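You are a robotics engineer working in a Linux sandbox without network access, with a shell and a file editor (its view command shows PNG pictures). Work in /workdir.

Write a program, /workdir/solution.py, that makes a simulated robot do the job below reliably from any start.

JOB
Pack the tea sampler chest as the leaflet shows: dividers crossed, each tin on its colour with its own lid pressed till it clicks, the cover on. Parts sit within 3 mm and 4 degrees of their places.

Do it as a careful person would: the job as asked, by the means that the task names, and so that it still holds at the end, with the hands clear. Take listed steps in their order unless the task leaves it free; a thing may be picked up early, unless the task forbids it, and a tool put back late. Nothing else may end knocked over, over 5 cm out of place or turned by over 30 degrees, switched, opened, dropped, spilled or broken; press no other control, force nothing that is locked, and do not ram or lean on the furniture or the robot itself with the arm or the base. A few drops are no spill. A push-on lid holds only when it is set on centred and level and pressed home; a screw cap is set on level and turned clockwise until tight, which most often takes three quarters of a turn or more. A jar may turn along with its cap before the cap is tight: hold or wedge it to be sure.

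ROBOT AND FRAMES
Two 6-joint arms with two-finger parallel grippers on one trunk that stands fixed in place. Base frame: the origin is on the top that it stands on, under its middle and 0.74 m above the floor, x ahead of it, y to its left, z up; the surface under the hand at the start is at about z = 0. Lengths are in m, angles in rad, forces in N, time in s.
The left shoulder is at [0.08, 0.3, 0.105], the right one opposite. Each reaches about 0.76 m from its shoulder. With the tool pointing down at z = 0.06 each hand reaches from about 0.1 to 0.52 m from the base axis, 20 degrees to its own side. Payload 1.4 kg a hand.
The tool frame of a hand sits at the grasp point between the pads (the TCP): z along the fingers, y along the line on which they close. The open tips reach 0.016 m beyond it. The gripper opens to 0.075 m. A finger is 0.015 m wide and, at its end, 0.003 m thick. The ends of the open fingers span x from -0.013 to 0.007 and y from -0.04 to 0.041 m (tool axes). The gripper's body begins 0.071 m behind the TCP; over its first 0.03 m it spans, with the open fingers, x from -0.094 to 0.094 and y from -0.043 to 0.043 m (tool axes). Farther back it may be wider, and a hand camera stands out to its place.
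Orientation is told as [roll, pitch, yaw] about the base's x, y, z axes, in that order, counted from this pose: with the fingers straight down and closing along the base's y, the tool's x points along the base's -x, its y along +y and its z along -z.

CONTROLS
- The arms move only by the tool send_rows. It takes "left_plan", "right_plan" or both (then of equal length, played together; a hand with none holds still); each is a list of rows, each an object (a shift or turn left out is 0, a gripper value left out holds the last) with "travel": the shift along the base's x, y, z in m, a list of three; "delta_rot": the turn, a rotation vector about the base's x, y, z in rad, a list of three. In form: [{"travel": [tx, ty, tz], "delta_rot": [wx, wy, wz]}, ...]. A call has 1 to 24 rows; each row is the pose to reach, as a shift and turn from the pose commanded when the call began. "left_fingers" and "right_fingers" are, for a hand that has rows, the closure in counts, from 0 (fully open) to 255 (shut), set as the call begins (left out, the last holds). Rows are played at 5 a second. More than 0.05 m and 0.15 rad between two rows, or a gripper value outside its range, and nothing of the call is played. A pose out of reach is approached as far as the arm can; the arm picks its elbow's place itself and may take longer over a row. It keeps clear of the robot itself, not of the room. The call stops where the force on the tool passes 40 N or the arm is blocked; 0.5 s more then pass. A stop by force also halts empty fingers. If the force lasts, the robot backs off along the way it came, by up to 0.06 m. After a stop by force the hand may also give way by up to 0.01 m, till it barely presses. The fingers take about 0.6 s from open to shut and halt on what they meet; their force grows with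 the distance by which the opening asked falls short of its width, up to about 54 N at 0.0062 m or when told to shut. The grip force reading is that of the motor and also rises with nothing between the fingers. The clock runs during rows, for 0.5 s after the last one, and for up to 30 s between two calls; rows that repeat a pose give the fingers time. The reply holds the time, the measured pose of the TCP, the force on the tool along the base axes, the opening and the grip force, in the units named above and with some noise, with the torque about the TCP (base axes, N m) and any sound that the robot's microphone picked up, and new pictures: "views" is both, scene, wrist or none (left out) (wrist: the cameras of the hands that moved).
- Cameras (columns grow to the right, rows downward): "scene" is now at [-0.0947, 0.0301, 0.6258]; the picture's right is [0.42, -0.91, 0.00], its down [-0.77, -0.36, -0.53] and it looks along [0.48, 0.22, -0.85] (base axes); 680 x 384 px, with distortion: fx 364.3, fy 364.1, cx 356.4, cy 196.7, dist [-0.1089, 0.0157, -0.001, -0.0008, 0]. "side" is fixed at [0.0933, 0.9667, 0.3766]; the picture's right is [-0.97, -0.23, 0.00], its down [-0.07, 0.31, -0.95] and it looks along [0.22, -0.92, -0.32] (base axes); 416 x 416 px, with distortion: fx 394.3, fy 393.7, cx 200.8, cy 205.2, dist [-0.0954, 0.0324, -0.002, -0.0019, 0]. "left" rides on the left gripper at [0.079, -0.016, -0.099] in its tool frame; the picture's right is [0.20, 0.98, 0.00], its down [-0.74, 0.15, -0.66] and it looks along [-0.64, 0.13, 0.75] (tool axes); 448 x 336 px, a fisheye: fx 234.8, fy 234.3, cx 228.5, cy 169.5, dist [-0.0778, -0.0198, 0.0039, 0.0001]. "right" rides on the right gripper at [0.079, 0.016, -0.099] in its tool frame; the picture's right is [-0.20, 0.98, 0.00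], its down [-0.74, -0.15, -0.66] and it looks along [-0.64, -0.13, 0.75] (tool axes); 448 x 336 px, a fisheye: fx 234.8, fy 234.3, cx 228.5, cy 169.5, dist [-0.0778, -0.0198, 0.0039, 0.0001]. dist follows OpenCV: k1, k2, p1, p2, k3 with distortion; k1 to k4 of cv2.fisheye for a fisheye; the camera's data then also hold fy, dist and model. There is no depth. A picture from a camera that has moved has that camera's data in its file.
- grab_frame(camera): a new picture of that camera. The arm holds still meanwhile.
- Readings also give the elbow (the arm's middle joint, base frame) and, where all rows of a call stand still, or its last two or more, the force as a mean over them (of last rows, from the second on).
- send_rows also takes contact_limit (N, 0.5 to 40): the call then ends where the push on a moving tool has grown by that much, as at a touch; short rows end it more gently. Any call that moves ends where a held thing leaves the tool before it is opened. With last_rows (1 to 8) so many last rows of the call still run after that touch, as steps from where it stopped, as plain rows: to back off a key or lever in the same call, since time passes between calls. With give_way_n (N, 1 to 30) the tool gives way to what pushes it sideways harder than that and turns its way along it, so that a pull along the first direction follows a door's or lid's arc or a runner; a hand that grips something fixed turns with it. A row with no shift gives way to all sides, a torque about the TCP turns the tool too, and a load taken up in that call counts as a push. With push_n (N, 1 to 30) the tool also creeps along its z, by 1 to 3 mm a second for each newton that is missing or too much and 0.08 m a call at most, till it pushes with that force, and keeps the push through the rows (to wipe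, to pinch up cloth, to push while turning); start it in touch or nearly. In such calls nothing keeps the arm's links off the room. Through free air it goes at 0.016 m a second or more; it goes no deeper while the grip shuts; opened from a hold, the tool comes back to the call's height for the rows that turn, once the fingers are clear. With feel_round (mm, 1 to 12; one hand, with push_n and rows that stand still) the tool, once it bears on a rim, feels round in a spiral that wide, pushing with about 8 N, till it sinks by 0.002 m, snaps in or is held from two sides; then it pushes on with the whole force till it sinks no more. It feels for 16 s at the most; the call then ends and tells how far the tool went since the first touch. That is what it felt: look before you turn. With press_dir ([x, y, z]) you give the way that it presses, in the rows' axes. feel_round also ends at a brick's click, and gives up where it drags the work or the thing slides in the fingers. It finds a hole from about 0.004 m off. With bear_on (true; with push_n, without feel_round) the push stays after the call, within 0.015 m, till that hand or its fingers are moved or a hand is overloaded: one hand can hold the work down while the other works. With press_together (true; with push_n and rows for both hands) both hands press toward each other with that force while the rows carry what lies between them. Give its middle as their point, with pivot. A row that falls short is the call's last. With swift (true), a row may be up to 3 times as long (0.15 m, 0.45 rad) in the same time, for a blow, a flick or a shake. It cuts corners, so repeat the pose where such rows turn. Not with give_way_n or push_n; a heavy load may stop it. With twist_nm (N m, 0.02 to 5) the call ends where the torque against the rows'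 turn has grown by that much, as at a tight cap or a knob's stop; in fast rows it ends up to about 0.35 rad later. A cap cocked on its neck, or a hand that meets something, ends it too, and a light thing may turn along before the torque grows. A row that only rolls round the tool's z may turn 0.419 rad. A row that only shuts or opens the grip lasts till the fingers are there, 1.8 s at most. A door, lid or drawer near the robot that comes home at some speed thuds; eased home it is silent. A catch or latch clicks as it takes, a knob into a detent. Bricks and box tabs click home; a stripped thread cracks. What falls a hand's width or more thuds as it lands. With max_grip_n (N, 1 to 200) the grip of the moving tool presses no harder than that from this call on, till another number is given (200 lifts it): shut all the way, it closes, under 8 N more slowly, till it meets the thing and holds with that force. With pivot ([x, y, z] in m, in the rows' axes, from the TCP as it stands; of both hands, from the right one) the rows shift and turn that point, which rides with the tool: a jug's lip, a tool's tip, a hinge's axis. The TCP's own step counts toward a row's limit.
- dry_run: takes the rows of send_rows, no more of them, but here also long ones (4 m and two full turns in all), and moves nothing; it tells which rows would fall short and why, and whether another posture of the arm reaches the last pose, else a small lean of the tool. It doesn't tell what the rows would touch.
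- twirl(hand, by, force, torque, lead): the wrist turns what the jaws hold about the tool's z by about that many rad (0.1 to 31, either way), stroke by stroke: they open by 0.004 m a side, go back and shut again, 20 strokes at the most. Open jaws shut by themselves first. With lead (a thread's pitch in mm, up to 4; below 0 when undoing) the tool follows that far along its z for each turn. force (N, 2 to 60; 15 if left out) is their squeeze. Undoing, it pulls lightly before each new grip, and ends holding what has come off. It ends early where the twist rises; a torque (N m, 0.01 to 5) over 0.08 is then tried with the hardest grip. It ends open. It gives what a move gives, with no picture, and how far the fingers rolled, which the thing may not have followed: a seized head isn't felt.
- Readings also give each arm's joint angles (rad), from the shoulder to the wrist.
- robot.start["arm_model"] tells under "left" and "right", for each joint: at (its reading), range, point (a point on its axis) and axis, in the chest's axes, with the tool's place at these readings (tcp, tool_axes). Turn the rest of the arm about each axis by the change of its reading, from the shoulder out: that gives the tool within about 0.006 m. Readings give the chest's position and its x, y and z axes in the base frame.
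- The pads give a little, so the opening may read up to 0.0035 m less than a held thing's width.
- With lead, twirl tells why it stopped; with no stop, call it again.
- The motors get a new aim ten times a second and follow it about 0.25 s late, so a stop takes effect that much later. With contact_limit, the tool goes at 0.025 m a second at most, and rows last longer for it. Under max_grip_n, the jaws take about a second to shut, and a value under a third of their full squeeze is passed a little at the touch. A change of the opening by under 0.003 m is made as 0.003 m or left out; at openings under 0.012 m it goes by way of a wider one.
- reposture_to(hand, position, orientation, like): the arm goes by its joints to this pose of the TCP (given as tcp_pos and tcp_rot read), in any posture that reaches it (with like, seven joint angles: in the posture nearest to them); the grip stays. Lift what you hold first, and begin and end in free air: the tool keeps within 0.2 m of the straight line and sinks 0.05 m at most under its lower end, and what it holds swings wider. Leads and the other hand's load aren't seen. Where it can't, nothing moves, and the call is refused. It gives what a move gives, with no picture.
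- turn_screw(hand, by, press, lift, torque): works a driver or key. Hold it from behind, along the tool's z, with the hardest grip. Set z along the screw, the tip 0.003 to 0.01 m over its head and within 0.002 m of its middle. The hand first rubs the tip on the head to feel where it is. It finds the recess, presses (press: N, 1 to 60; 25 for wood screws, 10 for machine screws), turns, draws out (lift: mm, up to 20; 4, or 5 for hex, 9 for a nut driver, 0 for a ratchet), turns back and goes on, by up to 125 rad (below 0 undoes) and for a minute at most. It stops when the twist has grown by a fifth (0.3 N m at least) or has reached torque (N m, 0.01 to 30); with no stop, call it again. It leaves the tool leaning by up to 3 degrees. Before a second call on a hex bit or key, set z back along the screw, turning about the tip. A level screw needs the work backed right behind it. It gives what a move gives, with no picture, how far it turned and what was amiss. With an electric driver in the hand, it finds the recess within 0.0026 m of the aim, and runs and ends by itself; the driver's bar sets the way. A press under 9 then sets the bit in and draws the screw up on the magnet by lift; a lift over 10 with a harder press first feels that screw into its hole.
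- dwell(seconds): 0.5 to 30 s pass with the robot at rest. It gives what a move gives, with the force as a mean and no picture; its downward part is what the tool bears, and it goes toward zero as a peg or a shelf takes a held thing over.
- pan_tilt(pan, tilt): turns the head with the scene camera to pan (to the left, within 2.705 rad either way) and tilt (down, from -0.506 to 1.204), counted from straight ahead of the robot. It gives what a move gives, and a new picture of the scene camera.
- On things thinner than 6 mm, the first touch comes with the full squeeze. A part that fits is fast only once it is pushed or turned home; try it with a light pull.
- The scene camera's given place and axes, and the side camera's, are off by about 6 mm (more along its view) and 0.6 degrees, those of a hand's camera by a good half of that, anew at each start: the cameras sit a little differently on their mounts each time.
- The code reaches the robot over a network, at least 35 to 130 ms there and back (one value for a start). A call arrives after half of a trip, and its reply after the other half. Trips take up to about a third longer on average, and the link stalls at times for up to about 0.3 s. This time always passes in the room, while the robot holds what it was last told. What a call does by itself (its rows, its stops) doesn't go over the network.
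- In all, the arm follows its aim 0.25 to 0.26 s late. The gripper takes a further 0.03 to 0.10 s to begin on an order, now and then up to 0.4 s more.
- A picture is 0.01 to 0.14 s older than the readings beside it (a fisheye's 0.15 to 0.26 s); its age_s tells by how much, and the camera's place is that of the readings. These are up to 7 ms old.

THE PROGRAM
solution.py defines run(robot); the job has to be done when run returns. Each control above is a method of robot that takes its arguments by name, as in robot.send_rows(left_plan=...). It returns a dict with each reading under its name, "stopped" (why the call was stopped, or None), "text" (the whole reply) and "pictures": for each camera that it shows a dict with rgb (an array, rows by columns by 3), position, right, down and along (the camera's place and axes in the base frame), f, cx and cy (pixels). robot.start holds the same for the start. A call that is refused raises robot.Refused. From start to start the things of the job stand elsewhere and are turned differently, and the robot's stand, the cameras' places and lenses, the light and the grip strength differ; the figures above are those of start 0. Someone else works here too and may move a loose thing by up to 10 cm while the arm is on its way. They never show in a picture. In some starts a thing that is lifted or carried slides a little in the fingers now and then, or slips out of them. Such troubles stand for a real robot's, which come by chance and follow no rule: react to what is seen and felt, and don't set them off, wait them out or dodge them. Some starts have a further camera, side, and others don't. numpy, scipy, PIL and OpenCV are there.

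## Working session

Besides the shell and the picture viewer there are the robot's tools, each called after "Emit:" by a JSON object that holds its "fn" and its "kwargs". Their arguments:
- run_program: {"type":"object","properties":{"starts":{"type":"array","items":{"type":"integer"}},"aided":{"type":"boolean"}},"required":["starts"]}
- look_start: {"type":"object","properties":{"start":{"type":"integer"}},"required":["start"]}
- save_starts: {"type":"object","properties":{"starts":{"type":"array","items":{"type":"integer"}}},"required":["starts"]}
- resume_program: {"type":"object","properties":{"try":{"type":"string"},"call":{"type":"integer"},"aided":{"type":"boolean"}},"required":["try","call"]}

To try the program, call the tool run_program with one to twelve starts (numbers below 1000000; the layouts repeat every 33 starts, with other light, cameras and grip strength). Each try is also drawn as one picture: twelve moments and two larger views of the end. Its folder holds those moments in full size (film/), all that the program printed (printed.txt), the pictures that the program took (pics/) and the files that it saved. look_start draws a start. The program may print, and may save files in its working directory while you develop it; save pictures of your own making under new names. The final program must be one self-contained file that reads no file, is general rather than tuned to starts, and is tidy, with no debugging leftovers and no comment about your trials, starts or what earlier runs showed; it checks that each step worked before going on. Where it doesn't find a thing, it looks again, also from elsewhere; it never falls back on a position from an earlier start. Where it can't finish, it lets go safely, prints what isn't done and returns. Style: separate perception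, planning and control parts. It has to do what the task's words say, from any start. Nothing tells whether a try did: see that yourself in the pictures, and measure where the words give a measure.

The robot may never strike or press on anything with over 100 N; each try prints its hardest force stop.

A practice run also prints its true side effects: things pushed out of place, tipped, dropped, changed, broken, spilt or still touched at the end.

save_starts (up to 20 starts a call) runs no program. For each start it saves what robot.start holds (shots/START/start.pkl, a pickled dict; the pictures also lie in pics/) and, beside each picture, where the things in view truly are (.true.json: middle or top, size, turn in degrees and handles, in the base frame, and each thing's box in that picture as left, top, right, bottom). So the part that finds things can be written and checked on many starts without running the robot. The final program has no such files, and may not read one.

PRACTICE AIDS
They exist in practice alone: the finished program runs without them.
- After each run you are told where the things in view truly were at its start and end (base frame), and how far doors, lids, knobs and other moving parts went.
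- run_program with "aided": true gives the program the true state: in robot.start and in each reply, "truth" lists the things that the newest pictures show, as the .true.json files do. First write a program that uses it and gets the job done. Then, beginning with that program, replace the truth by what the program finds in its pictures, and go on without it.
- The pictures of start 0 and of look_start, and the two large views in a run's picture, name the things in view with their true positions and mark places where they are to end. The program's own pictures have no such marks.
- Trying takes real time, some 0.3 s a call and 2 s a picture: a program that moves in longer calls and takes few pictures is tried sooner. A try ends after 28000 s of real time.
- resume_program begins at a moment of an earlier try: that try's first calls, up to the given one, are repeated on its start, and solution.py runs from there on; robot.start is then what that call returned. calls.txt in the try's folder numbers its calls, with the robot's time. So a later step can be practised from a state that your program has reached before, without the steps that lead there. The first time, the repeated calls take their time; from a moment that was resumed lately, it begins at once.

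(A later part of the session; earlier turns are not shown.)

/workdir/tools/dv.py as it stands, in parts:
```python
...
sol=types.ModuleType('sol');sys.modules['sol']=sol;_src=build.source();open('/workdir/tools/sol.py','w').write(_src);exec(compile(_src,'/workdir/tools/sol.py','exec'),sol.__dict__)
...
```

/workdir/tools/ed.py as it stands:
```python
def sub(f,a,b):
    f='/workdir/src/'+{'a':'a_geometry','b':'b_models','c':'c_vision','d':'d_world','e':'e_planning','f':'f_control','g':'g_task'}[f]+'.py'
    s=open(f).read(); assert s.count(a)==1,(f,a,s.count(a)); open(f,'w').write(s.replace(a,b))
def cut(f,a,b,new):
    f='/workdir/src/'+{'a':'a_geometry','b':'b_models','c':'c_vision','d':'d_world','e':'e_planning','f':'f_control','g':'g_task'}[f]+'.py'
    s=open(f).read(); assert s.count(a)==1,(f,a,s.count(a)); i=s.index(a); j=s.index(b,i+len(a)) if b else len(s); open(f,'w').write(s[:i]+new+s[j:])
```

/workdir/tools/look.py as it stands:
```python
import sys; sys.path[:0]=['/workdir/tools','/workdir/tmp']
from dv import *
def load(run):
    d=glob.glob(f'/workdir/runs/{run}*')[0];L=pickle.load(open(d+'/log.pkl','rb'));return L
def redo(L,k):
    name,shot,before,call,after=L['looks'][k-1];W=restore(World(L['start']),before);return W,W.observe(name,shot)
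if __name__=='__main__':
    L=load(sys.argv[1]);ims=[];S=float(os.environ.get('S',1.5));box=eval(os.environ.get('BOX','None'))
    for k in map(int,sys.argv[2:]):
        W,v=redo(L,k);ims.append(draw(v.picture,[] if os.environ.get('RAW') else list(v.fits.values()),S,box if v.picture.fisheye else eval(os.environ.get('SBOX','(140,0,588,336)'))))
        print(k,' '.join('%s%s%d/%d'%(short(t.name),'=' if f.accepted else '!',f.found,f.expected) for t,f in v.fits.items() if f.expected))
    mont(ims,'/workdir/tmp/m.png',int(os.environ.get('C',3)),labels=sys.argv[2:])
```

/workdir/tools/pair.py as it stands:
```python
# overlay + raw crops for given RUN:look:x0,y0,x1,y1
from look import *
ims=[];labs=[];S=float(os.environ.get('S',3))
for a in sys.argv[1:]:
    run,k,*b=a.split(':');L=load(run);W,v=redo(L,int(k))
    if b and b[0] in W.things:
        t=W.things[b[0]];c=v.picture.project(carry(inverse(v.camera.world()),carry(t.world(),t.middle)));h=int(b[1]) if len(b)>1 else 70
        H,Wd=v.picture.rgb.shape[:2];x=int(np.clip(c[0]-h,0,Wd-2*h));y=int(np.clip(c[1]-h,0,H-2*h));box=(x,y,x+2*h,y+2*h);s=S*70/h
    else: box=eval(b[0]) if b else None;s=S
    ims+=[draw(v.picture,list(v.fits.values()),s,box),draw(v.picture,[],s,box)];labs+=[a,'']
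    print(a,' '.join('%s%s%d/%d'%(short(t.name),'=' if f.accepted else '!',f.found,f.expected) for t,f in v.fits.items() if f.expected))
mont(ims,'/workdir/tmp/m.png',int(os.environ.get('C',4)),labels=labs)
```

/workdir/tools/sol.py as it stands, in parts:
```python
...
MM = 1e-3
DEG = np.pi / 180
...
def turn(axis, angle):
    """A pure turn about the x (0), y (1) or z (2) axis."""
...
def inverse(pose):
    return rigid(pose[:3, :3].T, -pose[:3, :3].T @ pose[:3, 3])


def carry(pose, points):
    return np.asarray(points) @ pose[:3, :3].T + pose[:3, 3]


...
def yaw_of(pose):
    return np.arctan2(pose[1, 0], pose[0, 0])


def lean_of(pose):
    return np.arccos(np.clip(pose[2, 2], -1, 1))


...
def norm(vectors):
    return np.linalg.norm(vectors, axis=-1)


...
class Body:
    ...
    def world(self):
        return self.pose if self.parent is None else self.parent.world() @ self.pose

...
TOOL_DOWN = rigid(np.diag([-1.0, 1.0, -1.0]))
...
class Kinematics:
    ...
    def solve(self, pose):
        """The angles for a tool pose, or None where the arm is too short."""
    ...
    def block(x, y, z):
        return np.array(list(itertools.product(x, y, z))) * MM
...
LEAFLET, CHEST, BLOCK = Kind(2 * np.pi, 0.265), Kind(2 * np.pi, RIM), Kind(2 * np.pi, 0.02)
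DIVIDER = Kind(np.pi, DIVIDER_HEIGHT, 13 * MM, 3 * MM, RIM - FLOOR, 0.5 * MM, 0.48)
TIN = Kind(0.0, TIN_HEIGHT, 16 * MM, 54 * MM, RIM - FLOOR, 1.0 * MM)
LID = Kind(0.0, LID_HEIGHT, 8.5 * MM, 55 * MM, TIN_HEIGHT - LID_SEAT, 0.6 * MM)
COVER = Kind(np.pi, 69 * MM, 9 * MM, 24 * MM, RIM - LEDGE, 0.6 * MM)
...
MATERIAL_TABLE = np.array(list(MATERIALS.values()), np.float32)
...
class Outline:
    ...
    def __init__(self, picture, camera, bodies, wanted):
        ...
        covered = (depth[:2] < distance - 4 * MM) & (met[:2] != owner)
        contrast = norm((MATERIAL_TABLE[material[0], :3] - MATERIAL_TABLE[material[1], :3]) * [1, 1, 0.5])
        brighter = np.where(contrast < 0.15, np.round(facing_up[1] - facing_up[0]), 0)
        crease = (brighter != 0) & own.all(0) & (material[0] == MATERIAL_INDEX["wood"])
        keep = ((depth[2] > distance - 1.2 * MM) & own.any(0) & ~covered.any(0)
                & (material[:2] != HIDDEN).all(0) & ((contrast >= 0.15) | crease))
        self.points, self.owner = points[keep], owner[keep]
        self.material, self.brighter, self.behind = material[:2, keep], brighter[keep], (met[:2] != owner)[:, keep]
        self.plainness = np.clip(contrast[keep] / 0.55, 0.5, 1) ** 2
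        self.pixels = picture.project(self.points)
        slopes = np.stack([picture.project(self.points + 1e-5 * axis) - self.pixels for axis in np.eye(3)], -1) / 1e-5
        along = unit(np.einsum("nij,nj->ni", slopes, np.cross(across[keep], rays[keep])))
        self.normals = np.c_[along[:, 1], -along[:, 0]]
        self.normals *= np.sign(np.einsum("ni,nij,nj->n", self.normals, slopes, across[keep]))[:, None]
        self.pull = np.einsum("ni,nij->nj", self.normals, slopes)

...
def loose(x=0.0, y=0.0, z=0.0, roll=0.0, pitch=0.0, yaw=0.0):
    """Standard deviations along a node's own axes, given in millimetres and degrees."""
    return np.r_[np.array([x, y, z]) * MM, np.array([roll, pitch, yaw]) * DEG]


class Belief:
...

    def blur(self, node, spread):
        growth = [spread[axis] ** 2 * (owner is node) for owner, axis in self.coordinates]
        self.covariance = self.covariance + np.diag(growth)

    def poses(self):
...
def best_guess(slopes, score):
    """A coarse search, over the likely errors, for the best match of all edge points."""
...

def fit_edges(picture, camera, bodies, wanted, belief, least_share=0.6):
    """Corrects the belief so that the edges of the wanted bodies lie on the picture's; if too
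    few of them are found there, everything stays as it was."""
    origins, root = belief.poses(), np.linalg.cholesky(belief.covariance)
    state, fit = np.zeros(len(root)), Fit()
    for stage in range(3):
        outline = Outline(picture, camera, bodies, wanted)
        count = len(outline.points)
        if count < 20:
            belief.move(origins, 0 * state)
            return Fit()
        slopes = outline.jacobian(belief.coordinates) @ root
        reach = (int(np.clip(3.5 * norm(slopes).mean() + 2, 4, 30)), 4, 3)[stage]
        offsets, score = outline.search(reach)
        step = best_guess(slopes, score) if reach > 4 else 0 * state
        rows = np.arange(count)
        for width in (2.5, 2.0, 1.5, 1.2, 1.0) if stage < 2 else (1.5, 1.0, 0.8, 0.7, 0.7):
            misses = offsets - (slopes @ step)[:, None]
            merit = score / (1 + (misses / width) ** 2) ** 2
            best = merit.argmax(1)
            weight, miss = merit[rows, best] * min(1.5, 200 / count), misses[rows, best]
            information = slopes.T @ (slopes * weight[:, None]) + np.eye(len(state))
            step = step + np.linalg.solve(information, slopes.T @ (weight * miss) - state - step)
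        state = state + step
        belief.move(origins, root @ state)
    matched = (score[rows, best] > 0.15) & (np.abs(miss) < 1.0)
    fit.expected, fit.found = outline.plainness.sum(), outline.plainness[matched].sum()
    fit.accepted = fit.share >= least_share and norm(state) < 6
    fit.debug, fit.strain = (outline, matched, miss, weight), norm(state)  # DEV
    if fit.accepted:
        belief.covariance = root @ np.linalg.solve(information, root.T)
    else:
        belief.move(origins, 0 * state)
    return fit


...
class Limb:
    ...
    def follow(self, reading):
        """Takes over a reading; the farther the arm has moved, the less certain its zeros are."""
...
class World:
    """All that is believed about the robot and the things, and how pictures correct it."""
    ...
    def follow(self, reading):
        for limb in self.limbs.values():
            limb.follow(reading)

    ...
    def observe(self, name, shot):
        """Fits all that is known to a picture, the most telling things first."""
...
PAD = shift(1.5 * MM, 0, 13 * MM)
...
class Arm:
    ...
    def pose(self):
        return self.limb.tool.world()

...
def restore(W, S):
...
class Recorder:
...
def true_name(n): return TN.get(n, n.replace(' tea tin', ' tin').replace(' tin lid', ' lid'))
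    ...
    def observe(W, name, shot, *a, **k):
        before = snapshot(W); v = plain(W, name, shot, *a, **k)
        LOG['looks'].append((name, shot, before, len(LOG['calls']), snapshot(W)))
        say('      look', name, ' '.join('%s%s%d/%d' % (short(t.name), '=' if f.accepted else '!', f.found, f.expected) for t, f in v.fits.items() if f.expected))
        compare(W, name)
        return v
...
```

View /workdir/tmp/m.png

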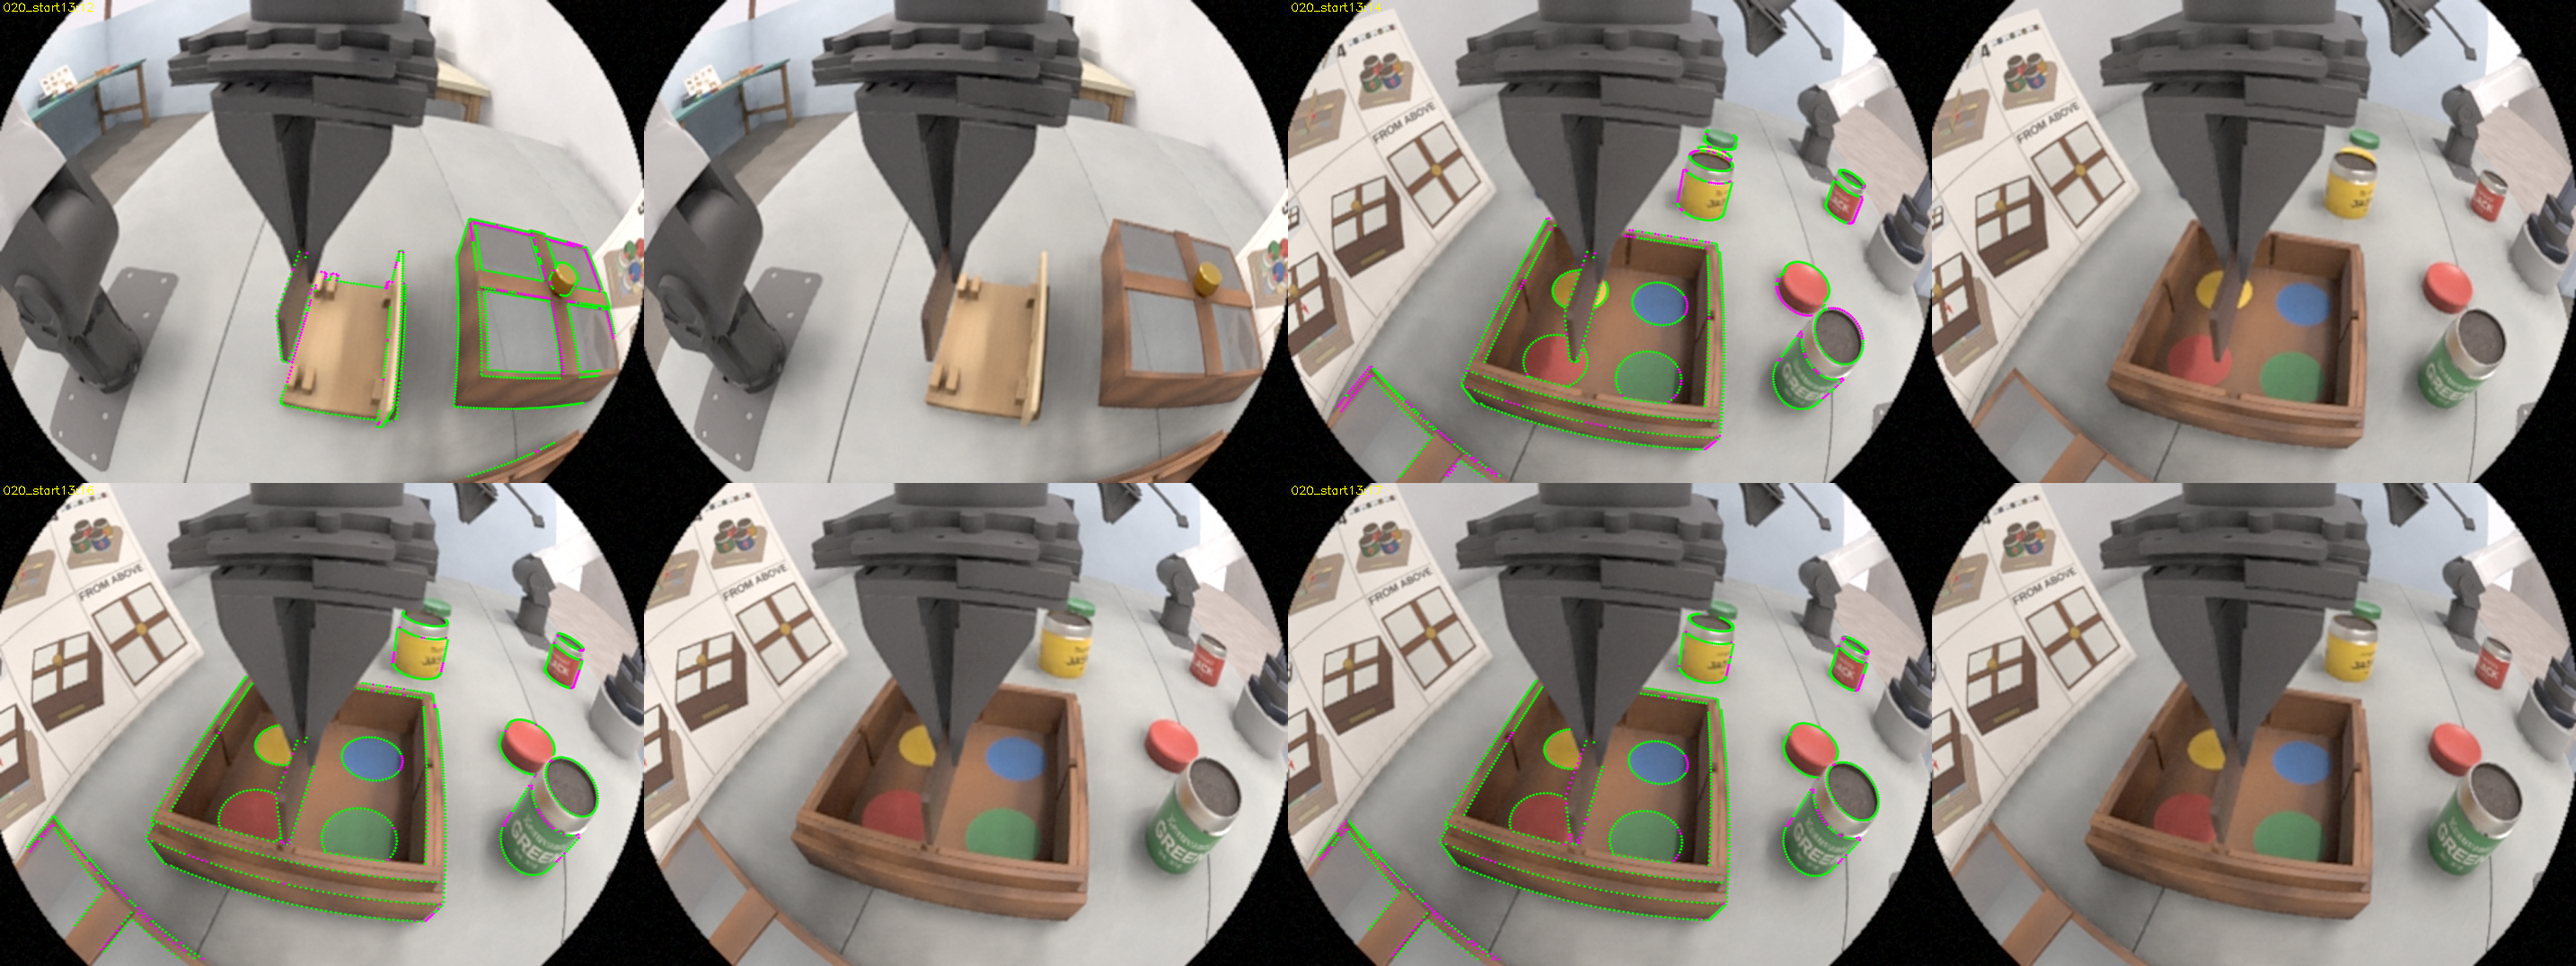

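```bash
cd /workdir/tools; cat > ../tmp/q1.py <<'E'
import sys; sys.path[:0]=['/workdir/tools']
from look import *
L=load(sys.argv[1]);n=sys.argv[2]
for k in range(int(sys.argv[3]),int(sys.argv[4])+1):
    name,shot,before,call,after=L['looks'][k-1]
    for S in (before,after):
        p,par,fl=S['nodes'][n]
        idx=[i for i,(a,b) in enumerate(S['co']) if a==n]
        print(k,name,par,p[:3,3]/MM,Rotation.from_matrix(p[:3,:3]).as_euler('xyz',degrees=True),'sd',np.sqrt(np.diag(S['cov'])[idx])*1e3)
E
python3 ../tmp/q1.py 020_start13 "dark divider" 12 18
```

```text
12 left lefttool [-23.66  -0.41  35.61] [-179.45    9.84    0.24] sd [ 1.    1.    0.7  17.45 17.45 17.45]
12 left lefttool [-23.84   0.21  35.6 ] [179.93   9.73  -0.16] sd [ 0.65  0.41  0.67  6.84 12.79  7.42]
13 scene lefttool [-23.84   0.21  35.6 ] [179.93   9.73  -0.16] sd [ 0.65  0.41  0.67  6.84 12.79  7.42]
13 scene lefttool [-23.83   0.17  35.67] [179.93   9.8   -0.15] sd [ 0.69  0.5   0.67  7.03 12.12  7.63]
14 left lefttool [-23.83   0.17  35.67] [179.93   9.8   -0.15] sd [ 0.69  0.5   0.67  7.03 12.12  7.63]
14 left lefttool [-24.51  -0.26  37.89] [-179.52   10.27    0.7 ] sd [ 0.66  0.4   0.62  5.98 11.18  6.9 ]
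15 left lefttool [-24.51  -0.26  37.89] [-179.52   10.27    0.7 ] sd [ 0.66  0.4   0.62  5.98 11.18  6.9 ]
15 left lefttool [-24.71  -0.13  38.37] [-179.43   10.29    0.73] sd [ 0.65  0.37  0.62  5.27 10.72  6.57]
16 left lefttool [-24.71  -0.13  38.37] [-179.43   10.29    0.73] sd [ 0.65  0.37  0.62  5.27 10.72  6.57]
16 left lefttool [-24.75   0.01  38.59] [-179.42   10.32    0.65] sd [ 0.66  0.35  0.62  4.92 10.45  6.29]
17 left lefttool [-24.75   0.01  38.59] [-179.42   10.32    0.65] sd [ 0.66  0.35  0.62  4.92 10.45  6.29]
17 left lefttool [-24.89  -0.19  38.72] [-179.4    10.31    0.6 ] sd [ 0.68  0.36  0.63  4.97 10.43  6.39]
18 left lefttool [-24.89  -0.19  38.72] [-179.4    10.31    0.6 ] sd [ 0.68  0.36  0.63  4.97 10.43  6.39]
18 left lefttool [-25.02  -0.39  38.81] [-179.41   10.24    0.5 ] sd [ 0.67  0.38  0.63  5.02 10.46  6.45]
```

```bash
cd /workdir/tools; S=5 C=6 python3 pair.py "020_start13:12:(215,60,285,180)" "020_start13:14:(215,60,285,180)" "020_start13:17:(215,60,285,180)"
```

```text
020_start13:12:(215,60,285,180) che=26/28 dd=40/44 cov=557/684 pd=40/45 blo=92/139
020_start13:14:(215,60,285,180) cov=104/165 che=449/500 dd=22/23 gt=92/128 yt=89/140 rl=56/84 rt=102/135 yl=25/34 gl=57/61
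020_start13:17:(215,60,285,180) cov=133/172 che=441/460 dd=13/25 gt=105/130 yt=117/129 rl=75/76 rt=104/136
```

View /workdir/tmp/m.png

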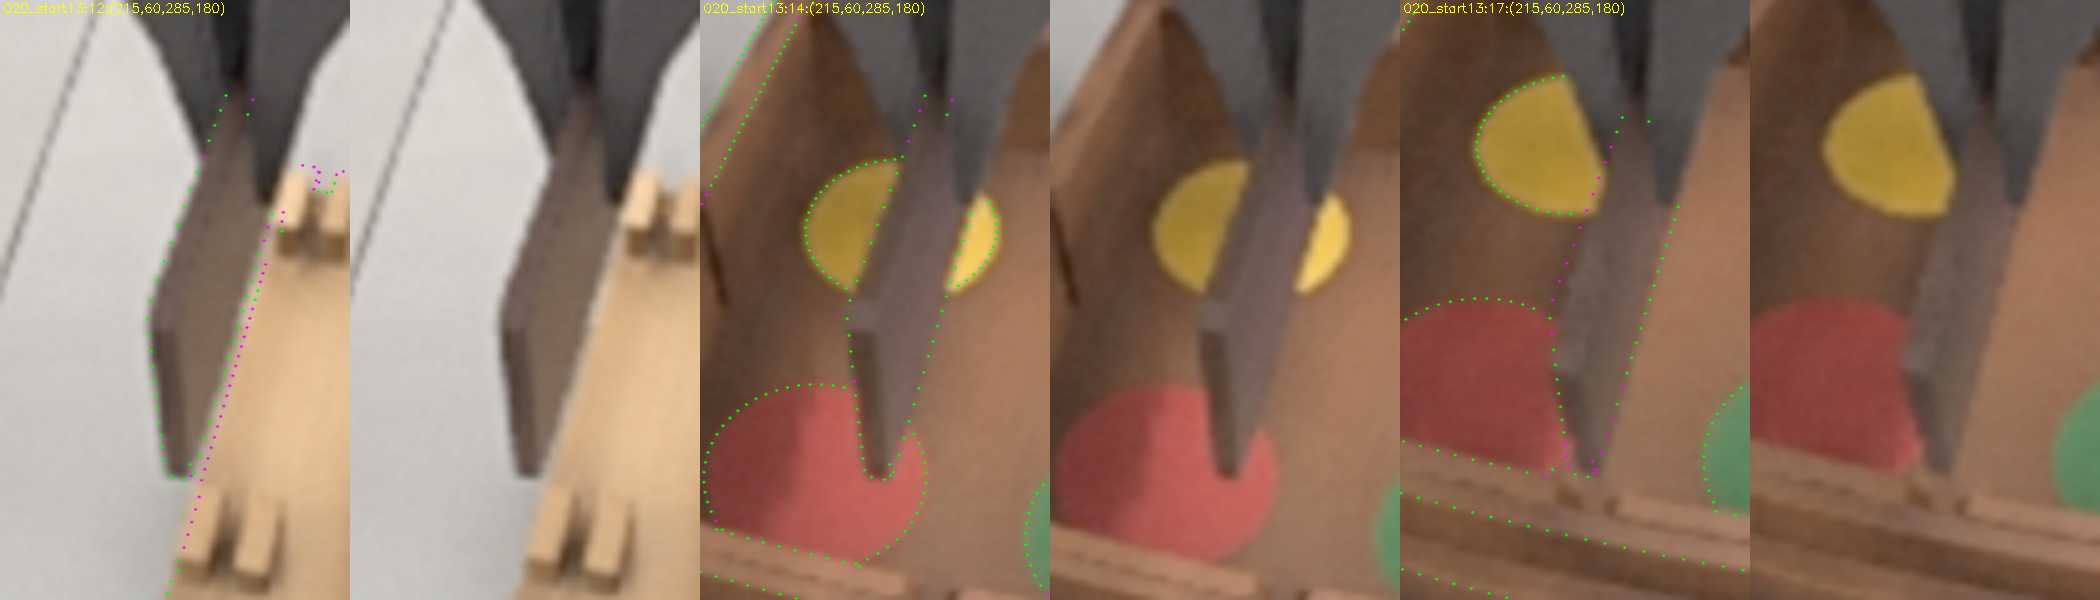

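```bash
cd /workdir/tools; cat > ../tmp/q2.py <<'E'
import sys; sys.path[:0]=['/workdir/tools']
from look import *
import re
for d in sorted(sum([glob.glob('/workdir/runs/%s*'%r) for r in sys.argv[1:]],[])):
    run=os.path.basename(d)
    if not os.path.exists(d+'/log.pkl'): continue
    L=pickle.load(open(d+'/log.pkl','rb'));W=World(L['start'])
    for n in ('dark divider','pale divider'):
        first=None;T={}
        for k,(name,shot,before,call,after) in enumerate(L['looks']):
            r=L['calls'][call-1][2] if call else L['start']
            tr=r.get('truth');tr=tr if isinstance(tr,list) else (tr or {}).get('things',[])
            T.update({true_name(t['name']):t for t in tr})
            p,par,fl=before['nodes'][n]
            if par and par.endswith('tool'):
                if first is None: first=p
                restore(W,after);t=W.things[n];ch=W.things['chest']
                rel=inverse(ch.world())@t.world()
                if norm(rel[:2,3])<.004 and rel[2,3]<.047:
                    def errs():
                        e=(carry(t.world(),[0,0,.0165])-T[n]['centre'])-(carry(ch.world(),[0,0,.021])-T['chest']['centre'])
                        e=t.world()[:3,:3].T@e/MM
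                        s=-np.sign(t.pose[0,0]) if False else np.sign(t.pose[0,0])
                        return e*[s,1,1]
                    e=errs();keep=t.pose;t.pose=first;e0=errs();t.pose=keep
                    snag=sum(1 for l in L['lines'] if 'lower' in l and 0)
                    print(run,n[:4],k+1,'err',e.round(1),'with grasp pose',e0.round(1),'tilt %.1f/%s'%(lean_of(t.world())/DEG,T[n].get('tilt')),'hold',(first[:3,3]/MM).round(0),'looks held',sum(1 for l in L['looks'] if (l[2]['nodes'][n][1] or '').endswith('tool')))
                    break
E
python3 ../tmp/q2.py 019 020
```

```text
019_start2 dark 11 err [-0.7  0.1 -0.3] with grasp pose [-0.7 -0.2  0.1] tilt 0.0/0 hold [-12.  -0.  46.] looks held 5
019_start2 pale 21 err [ 0.  -0.6 -0.1] with grasp pose [-0.3 -0.4 -0.1] tilt 0.2/0 hold [-23.   0.  37.] looks held 5
019_start3 dark 13 err [-0.9  1.1 -0.6] with grasp pose [-0.9  0.7 -0.9] tilt 0.0/1 hold [-23.  -0.  38.] looks held 6
019_start3 pale 24 err [-1.1  0.4 -1.6] with grasp pose [ 0.2 -0.1 -2. ] tilt 0.1/1 hold [-16.  -0.  41.] looks held 5
019_start5 dark 11 err [-0.7 -0.7 -0.6] with grasp pose [ 0.5 -0.6 -0.4] tilt 0.2/0 hold [29.  0. 33.] looks held 5
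019_start5 pale 21 err [-0.1 -0.5  0.4] with grasp pose [ 0.2 -0.1  0.3] tilt 0.2/0 hold [-19.   0.  41.] looks held 5
019_start6 dark 11 err [-0.9 -0.9 -1.1] with grasp pose [-0.7 -0.3 -1.3] tilt 0.5/1 hold [-23.  -0.  36.] looks held 5
019_start6 pale 21 err [-0.1 -0.6 -0.2] with grasp pose [-0.1 -0.3 -0.2] tilt 0.3/1 hold [-23.  -0.  37.] looks held 6
019_start63 dark 11 err [-1.   1.1 -0.9] with grasp pose [-0.4  1.  -0.7] tilt 0.1/0 hold [-23.   0.  36.] looks held 5
019_start63 pale 21 err [-0.3  0.2 -0.3] with grasp pose [ 0.   0.2 -0.4] tilt 0.2/1 hold [-22.   0.  37.] looks held 5
019_start7 dark 11 err [-0.4  0.4  0.4] with grasp pose [-0.2  0.3  0.2] tilt 0.2/0 hold [32.  0. 27.] looks held 5
019_start7 pale 21 err [-0.4 -0.  -0.8] with grasp pose [-0.2  0.4 -0.9] tilt 0.4/0 hold [-23.  -0.  37.] looks held 5
020_start11 dark 11 err [-0.8 -1.4  1.5] with grasp pose [-1.6 -0.5 -0.4] tilt 0.1/2 hold [-24.  -0.  36.] looks held 5
020_start11 pale 21 err [-1.1  0.2 -0.3] with grasp pose [-0.7  0.3 -0.6] tilt 0.3/0 hold [-21.  -0.  38.] looks held 5
020_start12 dark 11 err [ 0.1 -0.7 -0.5] with grasp pose [-0.  -0.7 -0.5] tilt 0.1/0 hold [-23.   0.  37.] looks held 5
020_start12 pale 21 err [ 0.3  0.4 -0. ] with grasp pose [-0.1  0.6 -0.6] tilt 0.1/1 hold [-23.  -0.  37.] looks held 5
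020_start13 dark 16 err [-3.3  0.1 -4.9] with grasp pose [-1.5  0.5 -2.1] tilt 0.2/1 hold [-24.  -0.  36.] looks held 51
020_start13 pale 77 err [-0.9  0.2 -0.9] with grasp pose [-1.   0.2 -0.9] tilt 0.3/1 hold [-23.  -0.  36.] looks held 5
020_start15 dark 25 err [ 0.  -0.4  0.1] with grasp pose [ 1.1 -1.1 -0.5] tilt 0.4/1 hold [-33.   0.  49.] looks held 6
020_start15 pale 36 err [-0.  -0.4  2.7] with grasp pose [-0.6 -0.2  2.6] tilt 0.6/3 hold [-23.   0.  37.] looks held 8
020_start19 dark 10 err [ 1.8 -0.1  0.3] with grasp pose [1.8 0.1 0.3] tilt 0.4/0 hold [29.  0. 32.] looks held 5
020_start19 pale 21 err [-1.6 -0.7 -0.8] with grasp pose [-1.4 -0.5 -0.9] tilt 0.1/1 hold [-18.   0.  41.] looks held 6
020_start21 dark 11 err [-0.9 -0.1 -0.8] with grasp pose [-0.6 -0.2 -0.9] tilt 0.3/0 hold [-23.   0.  37.] looks held 5
020_start21 pale 21 err [ 0.1 -0.   0.6] with grasp pose [ 0.6 -0.   0.4] tilt 0.3/1 hold [-22.   0.  38.] looks held 7
020_start23 dark 16 err [-0.1 -0.2 -1.1] with grasp pose [-0.2  0.2 -1.1] tilt 0.2/0 hold [-25.  -0.  31.] looks held 5
020_start23 pale 26 err [-1.1 -0.4 -0.8] with grasp pose [-1.  -0.1 -0.9] tilt 0.6/1 hold [-23.  -0.  37.] looks held 5
020_start27 dark 11 err [ 1.3 -0.1  1.3] with grasp pose [2.2 0.2 1.3] tilt 0.4/1 hold [30.  0. 32.] looks held 5
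020_start27 pale 21 err [-0.8 -0.8 -0.1] with grasp pose [-0.5 -1.   0.1] tilt 0.5/1 hold [-22.  -0.  38.] looks held 6
020_start9 dark 11 err [-0.9 -0.   2.4] with grasp pose [-1.   0.3  2.4] tilt 0.3/3 hold [-22.  -0.  37.] looks held 16
020_start9 pale 32 err [-1.1  0.5  0.1] with grasp pose [-1.1  0.1 -0.1] tilt 0.1/1 hold [-14.   0.  44.] looks held 5
```

```bash
cd /workdir/tools; grep -v ' home \|truth\|look' ../runs/020_start13/notes.txt | sed -n 4,32p | cut -c1-200; cat > ../tmp/mkheld.py <<'E'
# collects the stretches in which a thing is held: state, calls, looks and truth
import sys; sys.path[:0]=['/workdir/tools']
from look import *
out=[]
for d in sorted(sum([glob.glob('/workdir/runs/%s*'%r) for r in sys.argv[1:]],[])):
    run=os.path.basename(d)
    if not os.path.exists(d+'/log.pkl'): continue
    L=pickle.load(open(d+'/log.pkl','rb'));T={};cur=None
    st={k:v for k,v in L['start'].items() if k!='pictures'}
    for k,(name,shot,before,call,after) in enumerate(L['looks']):
        r=L['calls'][call-1][2] if call else L['start']
        tr=r.get('truth');tr=tr if isinstance(tr,list) else (tr or {}).get('things',[])
        now={true_name(t['name']):t for t in tr};T.update(now)
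        held=[n for n,(p,par,fl) in before['nodes'].items() if par and par.endswith('tool') and n in World(st).things] if 0 else [n for n,(p,par,fl) in before['nodes'].items() if par and par.endswith('tool') and not n.startswith(('left','right'))]
        if not held: cur=None;continue
        if cur is None or cur['name']!=held[0]:
            cur=dict(run=run,name=held[0],start=st,state=before,steps=[],k=k+1);out.append(cur);last=call
        reads=[{a:b for a,b in c[2].items() if a not in('pictures','truth','text')} for c in L['calls'][last:call] if c[0]!='dry_run'];last=call
        cur['steps'].append((name,shot,reads,dict(T),held[0] in now,k+1))
for kind in ('divider','tin','lid','cover'):
    pickle.dump([o for o in out if o['name'].endswith(kind)],open('/workdir/tmp/held_%s.pkl'%kind,'wb'))
print(len(out))
E
python3 ../tmp/mkheld.py 019 020; ls -la ../tmp/held*
```

```text
[21/7]   survey []
[21/7] dark divider left 10 2.4 seat
[30/11]   grip miss [-0.1  0.5  1.5  0.1 -0.4 -0.2]
[42/16]   aim [-0.  -0.3 37.3] [ 0.2 -0.2 37.6  0.2 -0.1  0.1]
[43/16]   lower 26 [ 2.4 -1.2 28.7 -0.  -0.6  0.1]
[44/16]   lower -3 [ 2.1 -3.7 12.2 -1.2 -1.   0.3]
[59/18]   aim [ 0.2 -0.5 36.4] [-0.4 -1.1 36.1 -0.  -0.2 -0.6]
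[63/19]   aim [-0.2  0.2 38. ] [-0.1 -0.1 38.   0.  -0.  -0.4]
[64/19]   lower 26 [ 0.3 -0.2 26.1  0.  -0.  -0.4]
[65/19]   lower -3 [ 1.  -1.8 11.  -0.5 -0.5 -0.5]
[76/21]   aim [ 0.4  0.4 37.4] [-0.   0.6 37.  -0.3  0.2 -0.2]
[77/21]   lower 26 [ 0.8  0.2 27.  -0.3  0.  -0.2]
[78/21]   lower -3 [ 1.5 -2.9 10.7 -1.2 -0.2 -0.3]
[85/23]   aim [ 0.3 -0.1 35.8] [ 0.5  0.  35.6 -0.1  0.2  0.1]
[86/23]   lower 26 [-0.3  0.5 26.6 -0.1  0.   0.1]
[87/23]   lower -3 [ 1.  -0.8 10.9 -0.5 -0.5  0.1]
[92/25]   aim [ 0.4  0.  37.6] [ 0.4 -0.1 37.5 -0.3 -0.1 -0.2]
[93/25]   lower 26 [ 0.4 -0.1 25.2 -0.3 -0.1 -0.2]
[94/25]   lower -3 [ 2.2 -1.6 10.6 -0.8 -0.7 -0.3]
[99/27]   aim [-0.   0.1 36.1] [ 0.   0.  35.7 -0.1  0.1 -0.1]
[100/27]   lower 26 [ 0.3 -0.2 26.7 -0.   0.3  0.1]
[101/27]   lower -3 [ 1.2 -1.7 11.  -0.5  0.1  0.1]
[102/27] SETBACK dark divider it does not go in
[113/31]   aim [-0.5  0.3 37.3] [-0.7  0.1 36.2  0.3  0.2 -0.1]
[117/32]   aim [-0.1  0.4 35.5] [-0.4  0.  35.2  0.4  0.4 -0. ]
[118/32]   lower 26 [-0.9 -0.1 25.5  0.3  0.7 -0.1]
[119/32]   lower -3 [-0.6 -0.5 12.2  0.2  0.7 -0.5]
[126/34]   aim [ 0.1 -0.4 35.9] [-0.3 -0.7 35.6  0.   0.3  0.2]
[128/35]   aim [ 0.2  0.3 37.7] [-0.7  0.5 36.9  0.3  0.1 -0.1]
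173
-rw-r--r-- 1 agent agent  51313627 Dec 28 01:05 ../tmp/held_cover.pkl
-rw-r--r-- 1 agent agent 111491155 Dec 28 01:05 ../tmp/held_divider.pkl
-rw-r--r-- 1 agent agent 162010166 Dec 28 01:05 ../tmp/held_lid.pkl
-rw-r--r-- 1 agent agent 244302990 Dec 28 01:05 ../tmp/held_tin.pkl
```

```bash
cd /workdir/tools; cp -r ../src ../tmp/src_ctx6_start; python3 - <<'E'
from ed import *
sub('c','''    def blur(self, node, spread):
        growth = [spread[axis] ** 2 * (owner is node) for owner, axis in self.coordinates]
        self.covariance = self.covariance + np.diag(growth)
''','''    def blur(self, node, spread, frame=np.eye(4)):
        """Adds uncertainty along and about the axes of a frame that rides on the node."""
        axes, lever = frame[:3, :3], np.cross(frame[:3, 3], frame[:3, :3].T).T
        twists = np.block([[axes, lever], [0 * axes, axes]]) * spread
        growth = np.array([twists[axis] * (owner is node) for owner, axis in self.coordinates])
        self.covariance = self.covariance + growth @ growth.T
''')
sub('c','''        self.plainness = np.clip''','''        self.bleed = np.clip(2 * (MATERIAL_TABLE[self.material[0], 2] - MATERIAL_TABLE[self.material[1], 2]), -1, 1)
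        self.plainness = np.clip''')
sub('c','''        step = best_guess(slopes, score) if reach > 4 else 0 * state
        rows = np.arange(count)
''','''        step = np.r_[best_guess(slopes, score) if reach > 4 else 0 * state, 0, 0]
        slopes, state = np.c_[slopes, BLEED * outline.bleed, SWELL * np.diff(outline.behind * 1.0, axis=0)[0]], np.r_[state, 0, 0]
        rows = np.arange(count)
''')
sub('c','''        state = state + step
''','''        state = (state + step)[:-2]
''')
sub('c','''root @ np.linalg.solve(information, root.T)''','''root @ np.linalg.inv(information)[:-2, :-2] @ root.T''')
sub('c','''def fit_edges(''','''BLEED, SWELL = 0.0, 0.0
def fit_edges(''')
E
cat > ../tmp/q3.py <<'E'
import sys,os; os.environ['OMP_NUM_THREADS']=os.environ['OPENBLAS_NUM_THREADS']='1'; sys.path[:0]=['/workdir/tools']
from look import *
import multiprocessing as mp, sol
kind=sys.argv[1];H=pickle.load(open('/workdir/tmp/held_%s.pkl'%kind,'rb'))
MID={DIVIDER: .0165, TIN: .029, LID: .0075, COVER: .0345, CHEST: .021}
def one(a):
    i,(bl,sw,slip)=a;sol.BLEED,sol.SWELL=bl,sw;h=H[i];W=restore(World(h['start']),h['state']);t=W.things[h['name']];ch=W.things['chest'];out=None
    for j,(name,shot,reads,T,seen,k) in enumerate(h['steps'][:7]):
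        for r in reads: W.follow(r)
        if slip and (j==0 or name=='scene'): W.belief.blur(t,loose(*slip),inverse(t.pose)@PAD)
        v=W.observe(name,shot)
        rel=inverse(ch.world())@t.world()
        if name!='scene' and j>=3 and norm(rel[:2,3])<.06 and seen:
            e=(carry(t.world(),[0,0,MID[t.kind]])-T[h['name']]['centre'])-(carry(ch.world(),[0,0,.021])-T['chest']['centre'])
            yaw=yaw_of(t.parent.world()@TOOL_DOWN);e=turn(2,-yaw)[:3,:3]@e/MM
            out=np.r_[e,lean_of(t.world())/DEG,T[h['name']].get('tilt',0)]
            if j>=4: break
    return out
if __name__=='__main__':
    P=mp.Pool(2)
    for var in eval(sys.argv[2]):
        R=P.map(one,[(i,var) for i in range(len(H))]);A=np.array([r for r in R if r is not None])
        print(var,len(A),'mean',A[:,:3].mean(0),'sd',A[:,:3].std(0),'max',np.abs(A[:,:3]).max(0),'tilt rms %.2f'%np.sqrt(((A[:,3]-A[:,4])**2).mean()))
        if os.environ.get('V'):
            for h,r in zip(H,R):
                if r is not None and (np.abs(r[:3]).max()>1.8 or max(r[3:])>1.5): print('   ',h['run'],h['name'],h['k'],r)
E
time V=1 python3 ../tmp/q3.py divider "[(0,0,0),(.3,0,0),(0,.3,0),(.3,.3,0),(.3,.3,(.5,0,.5,0,2,0)),(.3,.3,(0,0,0,0,3,0))]"
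```

```text
(0, 0, 0) 31 mean [ 0.46 -0.04 -0.13] sd [0.72 0.57 1.02] max [1.9  1.38 2.69] tilt rms 0.87
    019_start3 dark divider 9 [ 1.9  -1.19 -1.8   0.19  1.  ]
    020_start11 dark divider 7 [0.8  1.38 1.23 0.3  2.  ]
    020_start15 pale divider 32 [-0.06 -0.46  2.69  0.82  3.  ]
    020_start9 dark divider 7 [0.82 0.   2.36 0.25 3.  ]
(0.3, 0, 0) 31 mean [ 0.42 -0.02 -0.15] sd [0.7  0.57 0.95] max [1.67 1.27 2.65] tilt rms 0.83
    020_start11 dark divider 7 [0.95 1.27 0.69 0.56 2.  ]
    020_start15 pale divider 32 [ 0.12 -0.44  2.65  0.73  3.  ]
    020_start9 dark divider 7 [ 0.9  -0.02  2.32  0.39  3.  ]
(0, 0.3, 0) 31 mean [ 0.44 -0.03 -0.18] sd [0.7  0.58 0.97] max [1.65 1.24 2.59] tilt rms 0.83
    020_start11 dark divider 7 [0.92 1.24 0.79 0.63 2.  ]
    020_start15 pale divider 32 [ 0.16 -0.48  2.59  0.73  3.  ]
    020_start9 dark divider 7 [ 0.88 -0.    2.34  0.34  3.  ]
(0.3, 0.3, 0) 31 mean [ 0.43 -0.02 -0.18] sd [0.7  0.57 0.94] max [1.6 1.2 2.6] tilt rms 0.81
    020_start11 dark divider 7 [1.05 1.2  0.47 0.87 2.  ]
    020_start15 pale divider 32 [ 0.23 -0.46  2.6   0.7   3.  ]
    020_start9 dark divider 7 [ 0.95 -0.02  2.31  0.37  3.  ]
(0.3, 0.3, (0.5, 0, 0.5, 0, 2, 0)) 31 mean [ 0.43 -0.03 -0.07] sd [0.76 0.55 0.93] max [2.14 1.17 2.26] tilt rms 0.60
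    020_start11 dark divider 7 [1.17 0.75 2.   0.61 2.  ]
    020_start15 pale divider 32 [ 0.   -0.35  1.34  2.41  3.  ]
    020_start19 dark divider 7 [-2.14  0.66 -2.26  0.59  0.  ]
    020_start9 dark divider 7 [ 0.76 -0.01  1.8   1.16  3.  ]
(0.3, 0.3, (0, 0, 0, 0, 3, 0)) 31 mean [ 0.49 -0.03 -0.07] sd [0.64 0.55 0.83] max [1.63 1.16 1.71] tilt rms 0.59
    020_start11 dark divider 7 [1.22 0.88 1.53 0.76 2.  ]
    020_start13 dark divider 12 [ 0.95 -0.23 -0.59  1.53  1.  ]
    020_start15 pale divider 32 [ 0.01 -0.33  1.16  2.66  3.  ]
    020_start9 dark divider 7 [ 0.77 -0.    1.71  1.37  3.  ]
real	2m29.894s
user	4m51.883s
sys	0m0.696s
```

```bash
cd /workdir/tools; for k in tin lid cover; do echo $k; V=1 python3 ../tmp/q3.py $k "[(0,0,0),(.3,0,0),(.3,0,(0,0,0,0,3,0)),(.3,.2,(.5,0,.5,0,3,0))]"; done
```

```text
tin
(0, 0, 0) 69 mean [ 0.22  0.05 -0.04] sd [0.84 0.77 0.43] max [2.59 2.29 1.57] tilt rms 0.59
    019_start5 red tin 27 [ 1.89  0.02 -0.02  0.2   0.  ]
    019_start5 blue tin 61 [-0.07  2.29 -0.17  0.6   1.  ]
    019_start63 yellow tin 41 [ 0.07 -1.1  -0.57  1.39  2.  ]
    020_start21 green tin 55 [ 2.59  0.16 -0.79  0.03  0.  ]
    020_start21 yellow tin 127 [ 0.02 -1.84 -0.09  0.25  0.  ]
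    020_start23 green tin 55 [ 2.21  1.15 -0.54  0.22  0.  ]
    020_start27 blue tin 65 [-1.89  0.82  0.31  0.39  1.  ]
(0.3, 0, 0) 69 mean [ 0.27  0.05 -0.13] sd [0.84 0.79 0.41] max [2.63 2.32 1.34] tilt rms 0.55
    019_start3 red tin 118 [-0.56  1.81 -0.62  0.39  1.  ]
    019_start5 red tin 27 [ 1.94  0.03 -0.1   0.3   0.  ]
    019_start5 blue tin 61 [-0.11  2.32 -0.13  0.63  1.  ]
    019_start63 yellow tin 41 [ 0.02 -1.06 -0.55  1.33  2.  ]
    020_start21 green tin 55 [ 2.63  0.1  -0.83  0.13  0.  ]
    020_start21 yellow tin 127 [ 0.02 -1.87 -0.06  0.21  0.  ]
    020_start23 green tin 55 [ 2.37  1.09 -0.64  0.24  0.  ]
    020_start27 blue tin 65 [-1.93  0.81  0.21  0.4   1.  ]
(0.3, 0, (0, 0, 0, 0, 3, 0)) 69 mean [ 0.23  0.04 -0.15] sd [0.84 0.78 0.42] max [2.6  2.31 1.28] tilt rms 0.54
    019_start5 red tin 27 [ 1.89  0.02 -0.12  0.41  0.  ]
    019_start5 blue tin 61 [-0.2   2.31 -0.11  0.73  1.  ]
    019_start63 yellow tin 41 [-0.04 -1.09 -0.67  1.59  2.  ]
    020_start21 green tin 55 [ 2.6   0.08 -0.85  0.22  0.  ]
    020_start21 blue tin 66 [-0.08  1.25  0.53  1.86  0.  ]
    020_start21 yellow tin 127 [ 0.21 -1.85 -0.15  0.51  0.  ]
    020_start23 green tin 55 [ 2.33  1.11 -0.66  0.32  0.  ]
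    020_start27 blue tin 65 [-1.92  0.83  0.24  0.41  1.  ]
(0.3, 0.2, (0.5, 0, 0.5, 0, 3, 0)) 69 mean [ 0.25  0.03 -0.14] sd [0.83 0.78 0.42] max [2.57 2.43 1.37] tilt rms 0.51
    019_start3 red tin 118 [-0.43  1.8  -0.7   0.35  1.  ]
    019_start5 red tin 27 [ 1.88  0.01 -0.11  0.4   0.  ]
    019_start5 blue tin 61 [-0.7   2.43  0.74  0.27  1.  ]
    019_start63 yellow tin 41 [-0.09 -1.09 -0.53  1.47  2.  ]
    020_start21 green tin 55 [ 2.57  0.12 -0.79  0.2   0.  ]
    020_start21 yellow tin 127 [ 0.11 -1.9  -0.11  0.35  0.  ]
    020_start23 green tin 55 [ 2.26  1.13 -0.59  0.29  0.  ]
    020_start27 blue tin 65 [-2.01  0.8   0.3   0.44  1.  ]
lid
(0, 0, 0) 58 mean [-0.17 -0.06  0.14] sd [1.2  0.94 0.42] max [3.26 3.69 1.28] tilt rms 0.46
    019_start3 red lid 84 [-0.37  1.97  0.08  0.42  0.  ]
    019_start3 blue lid 155 [-0.35 -2.17  0.17  0.25  0.  ]
    019_start5 red lid 72 [-0.59 -2.03  0.21  0.28  1.  ]
    019_start5 yellow lid 84 [-3.14 -0.89  0.39  0.26  1.  ]
    019_start5 blue lid 110 [-2.25 -0.06 -0.7   0.46  1.  ]
    020_start15 green lid 128 [-0.24 -0.3  -0.38  0.73  2.  ]
    020_start19 red lid 87 [-1.93  0.07 -0.08  0.56  0.  ]
    020_start21 red lid 77 [2.   0.06 0.   0.23 0.  ]
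    020_start21 yellow lid 89 [-2.14 -0.53  0.66  0.27  0.  ]
    020_start21 green lid 101 [2.1  0.57 0.99 0.28 1.  ]
    020_start23 yellow lid 91 [-1.84  0.66  0.64  1.75  1.  ]
    020_start23 green lid 104 [ 2.89 -0.42 -0.61  0.27  1.  ]
    020_start23 blue lid 116 [1.   1.87 0.2  0.32 0.  ]
    020_start27 red lid 77 [ 3.26 -0.12  0.19  0.33  0.  ]
    020_start27 yellow lid 89 [-0.34 -3.69  0.25  0.23  0.  ]
    020_start27 green lid 101 [ 1.07  2.28 -0.61  0.16  0.  ]
    020_start27 blue lid 113 [-2.98 -0.06 -0.3   0.18  0.  ]
(0.3, 0, 0) 58 mean [-0.24 -0.06  0.19] sd [1.19 0.94 0.41] max [3.07 3.66 1.22] tilt rms 0.42
    019_start3 red lid 84 [-0.46  2.02  0.21  0.23  0.  ]
    019_start3 green lid 131 [-1.81 -0.28  0.62  0.06  0.  ]
    019_start3 blue lid 155 [-0.54 -2.04  0.52  0.26  0.  ]
    019_start5 red lid 72 [-0.87 -2.07  0.34  0.19  1.  ]
    019_start5 yellow lid 84 [-3.07 -0.88  0.36  0.34  1.  ]
    019_start5 blue lid 110 [-2.36 -0.07 -0.51  0.43  1.  ]
    020_start15 green lid 128 [-0.38 -0.26 -0.24  1.25  2.  ]
    020_start19 red lid 87 [-2.01  0.13 -0.05  0.62  0.  ]
    020_start21 red lid 77 [1.95 0.06 0.08 0.12 0.  ]
    020_start21 yellow lid 89 [-2.1  -0.49  0.66  0.16  0.  ]
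    020_start21 green lid 101 [2.04 0.59 1.02 0.29 1.  ]
    020_start23 yellow lid 91 [-1.81  0.62  0.63  1.57  1.  ]
    020_start23 green lid 104 [ 2.78 -0.41 -0.51  0.53  1.  ]
    020_start23 blue lid 116 [0.76 1.86 0.31 0.16 0.  ]
    020_start27 red lid 77 [ 3.04 -0.1   0.36  0.25  0.  ]
    020_start27 yellow lid 89 [-0.34 -3.66  0.27  0.31  0.  ]
    020_start27 green lid 101 [ 0.81  2.36 -0.46  0.2   0.  ]
    020_start27 blue lid 113 [-3.06 -0.04 -0.2   0.14  0.  ]
(0.3, 0, (0, 0, 0, 0, 3, 0)) 58 mean [-0.22 -0.07  0.18] sd [1.2  0.94 0.43] max [3.11 3.62 1.19] tilt rms 0.44
    019_start3 red lid 84 [-0.46  2.02  0.21  0.3   0.  ]
    019_start3 green lid 131 [-1.93 -0.26  0.76  0.33  0.  ]
    019_start3 blue lid 155 [-0.55 -2.04  0.52  0.28  0.  ]
    019_start5 red lid 72 [-0.75 -2.1   0.23  0.43  1.  ]
    019_start5 yellow lid 84 [-3.08 -0.87  0.37  0.36  1.  ]
    019_start5 blue lid 110 [-2.38 -0.06 -0.46  0.43  1.  ]
    020_start15 green lid 128 [-0.03 -0.3  -0.51  2.43  2.  ]
    020_start19 red lid 87 [-1.97  0.12 -0.11  0.8   0.  ]
    020_start21 red lid 77 [1.98 0.07 0.06 0.11 0.  ]
    020_start21 yellow lid 89 [-2.06 -0.5   0.63  0.21  0.  ]
    020_start21 green lid 101 [2.08 0.58 1.   0.09 1.  ]
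    020_start23 yellow lid 91 [-1.82  0.61  0.63  1.58  1.  ]
    020_start23 green lid 104 [ 2.82 -0.42 -0.54  0.65  1.  ]
    020_start23 blue lid 116 [0.83 1.85 0.29 0.05 0.  ]
    020_start27 red lid 77 [ 3.11 -0.11  0.31  0.34  0.  ]
    020_start27 yellow lid 89 [-0.35 -3.62  0.26  0.31  0.  ]
    020_start27 green lid 101 [ 0.8   2.37 -0.46  0.18  0.  ]
    020_start27 blue lid 113 [-3.03 -0.04 -0.21  0.14  0.  ]
(0.3, 0.2, (0.5, 0, 0.5, 0, 3, 0)) 58 mean [-0.26 -0.06  0.24] sd [1.19 0.94 0.44] max [3.13 3.65 1.34] tilt rms 0.43
    019_start3 red lid 84 [-0.5   2.05  0.27  0.43  0.  ]
    019_start3 green lid 131 [-1.92 -0.27  0.79  0.4   0.  ]
    019_start3 blue lid 155 [-0.55 -2.02  0.57  0.34  0.  ]
    019_start5 red lid 72 [-0.82 -2.08  0.31  0.4   1.  ]
    019_start5 yellow lid 84 [-3.13 -0.86  0.43  0.32  1.  ]
    019_start5 blue lid 110 [-2.43 -0.06 -0.21  0.75  1.  ]
    020_start15 green lid 128 [-0.26 -0.24 -0.3   2.3   2.  ]
    020_start19 red lid 87 [-2.06  0.14 -0.02  0.78  0.  ]
    020_start21 red lid 77 [1.9  0.06 0.16 0.19 0.  ]
    020_start21 yellow lid 89 [-2.05 -0.51  0.64  0.21  0.  ]
    020_start21 green lid 101 [1.98 0.58 1.1  0.26 1.  ]
    020_start23 yellow lid 91 [-1.83  0.6   0.69  1.76  1.  ]
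    020_start23 green lid 104 [ 2.81 -0.41 -0.48  0.62  1.  ]
    020_start23 blue lid 116 [0.85 1.84 0.26 0.06 0.  ]
    020_start27 red lid 77 [ 3.02 -0.09  0.43  0.28  0.  ]
    020_start27 yellow lid 89 [-0.38 -3.65  0.33  0.26  0.  ]
    020_start27 green lid 101 [ 0.82  2.35 -0.49  0.18  0.  ]
    020_start27 blue lid 113 [-3.03 -0.04 -0.19  0.16  0.  ]
cover
(0, 0, 0) 9 mean [ 0.25 -0.18 -0.71] sd [0.4  0.32 0.73] max [0.79 0.82 1.5 ] tilt rms 0.51
(0.3, 0, 0) 9 mean [ 0.33 -0.04 -0.92] sd [0.41 0.41 0.64] max [0.89 0.83 1.74] tilt rms 0.51
(0.3, 0, (0, 0, 0, 0, 3, 0)) 9 mean [ 0.33 -0.03 -0.91] sd [0.41 0.41 0.65] max [0.88 0.83 1.71] tilt rms 0.51
(0.3, 0.2, (0.5, 0, 0.5, 0, 3, 0)) 9 mean [ 0.29 -0.04 -0.79] sd [0.43 0.42 0.7 ] max [0.91 0.85 1.77] tilt rms 0.51
```

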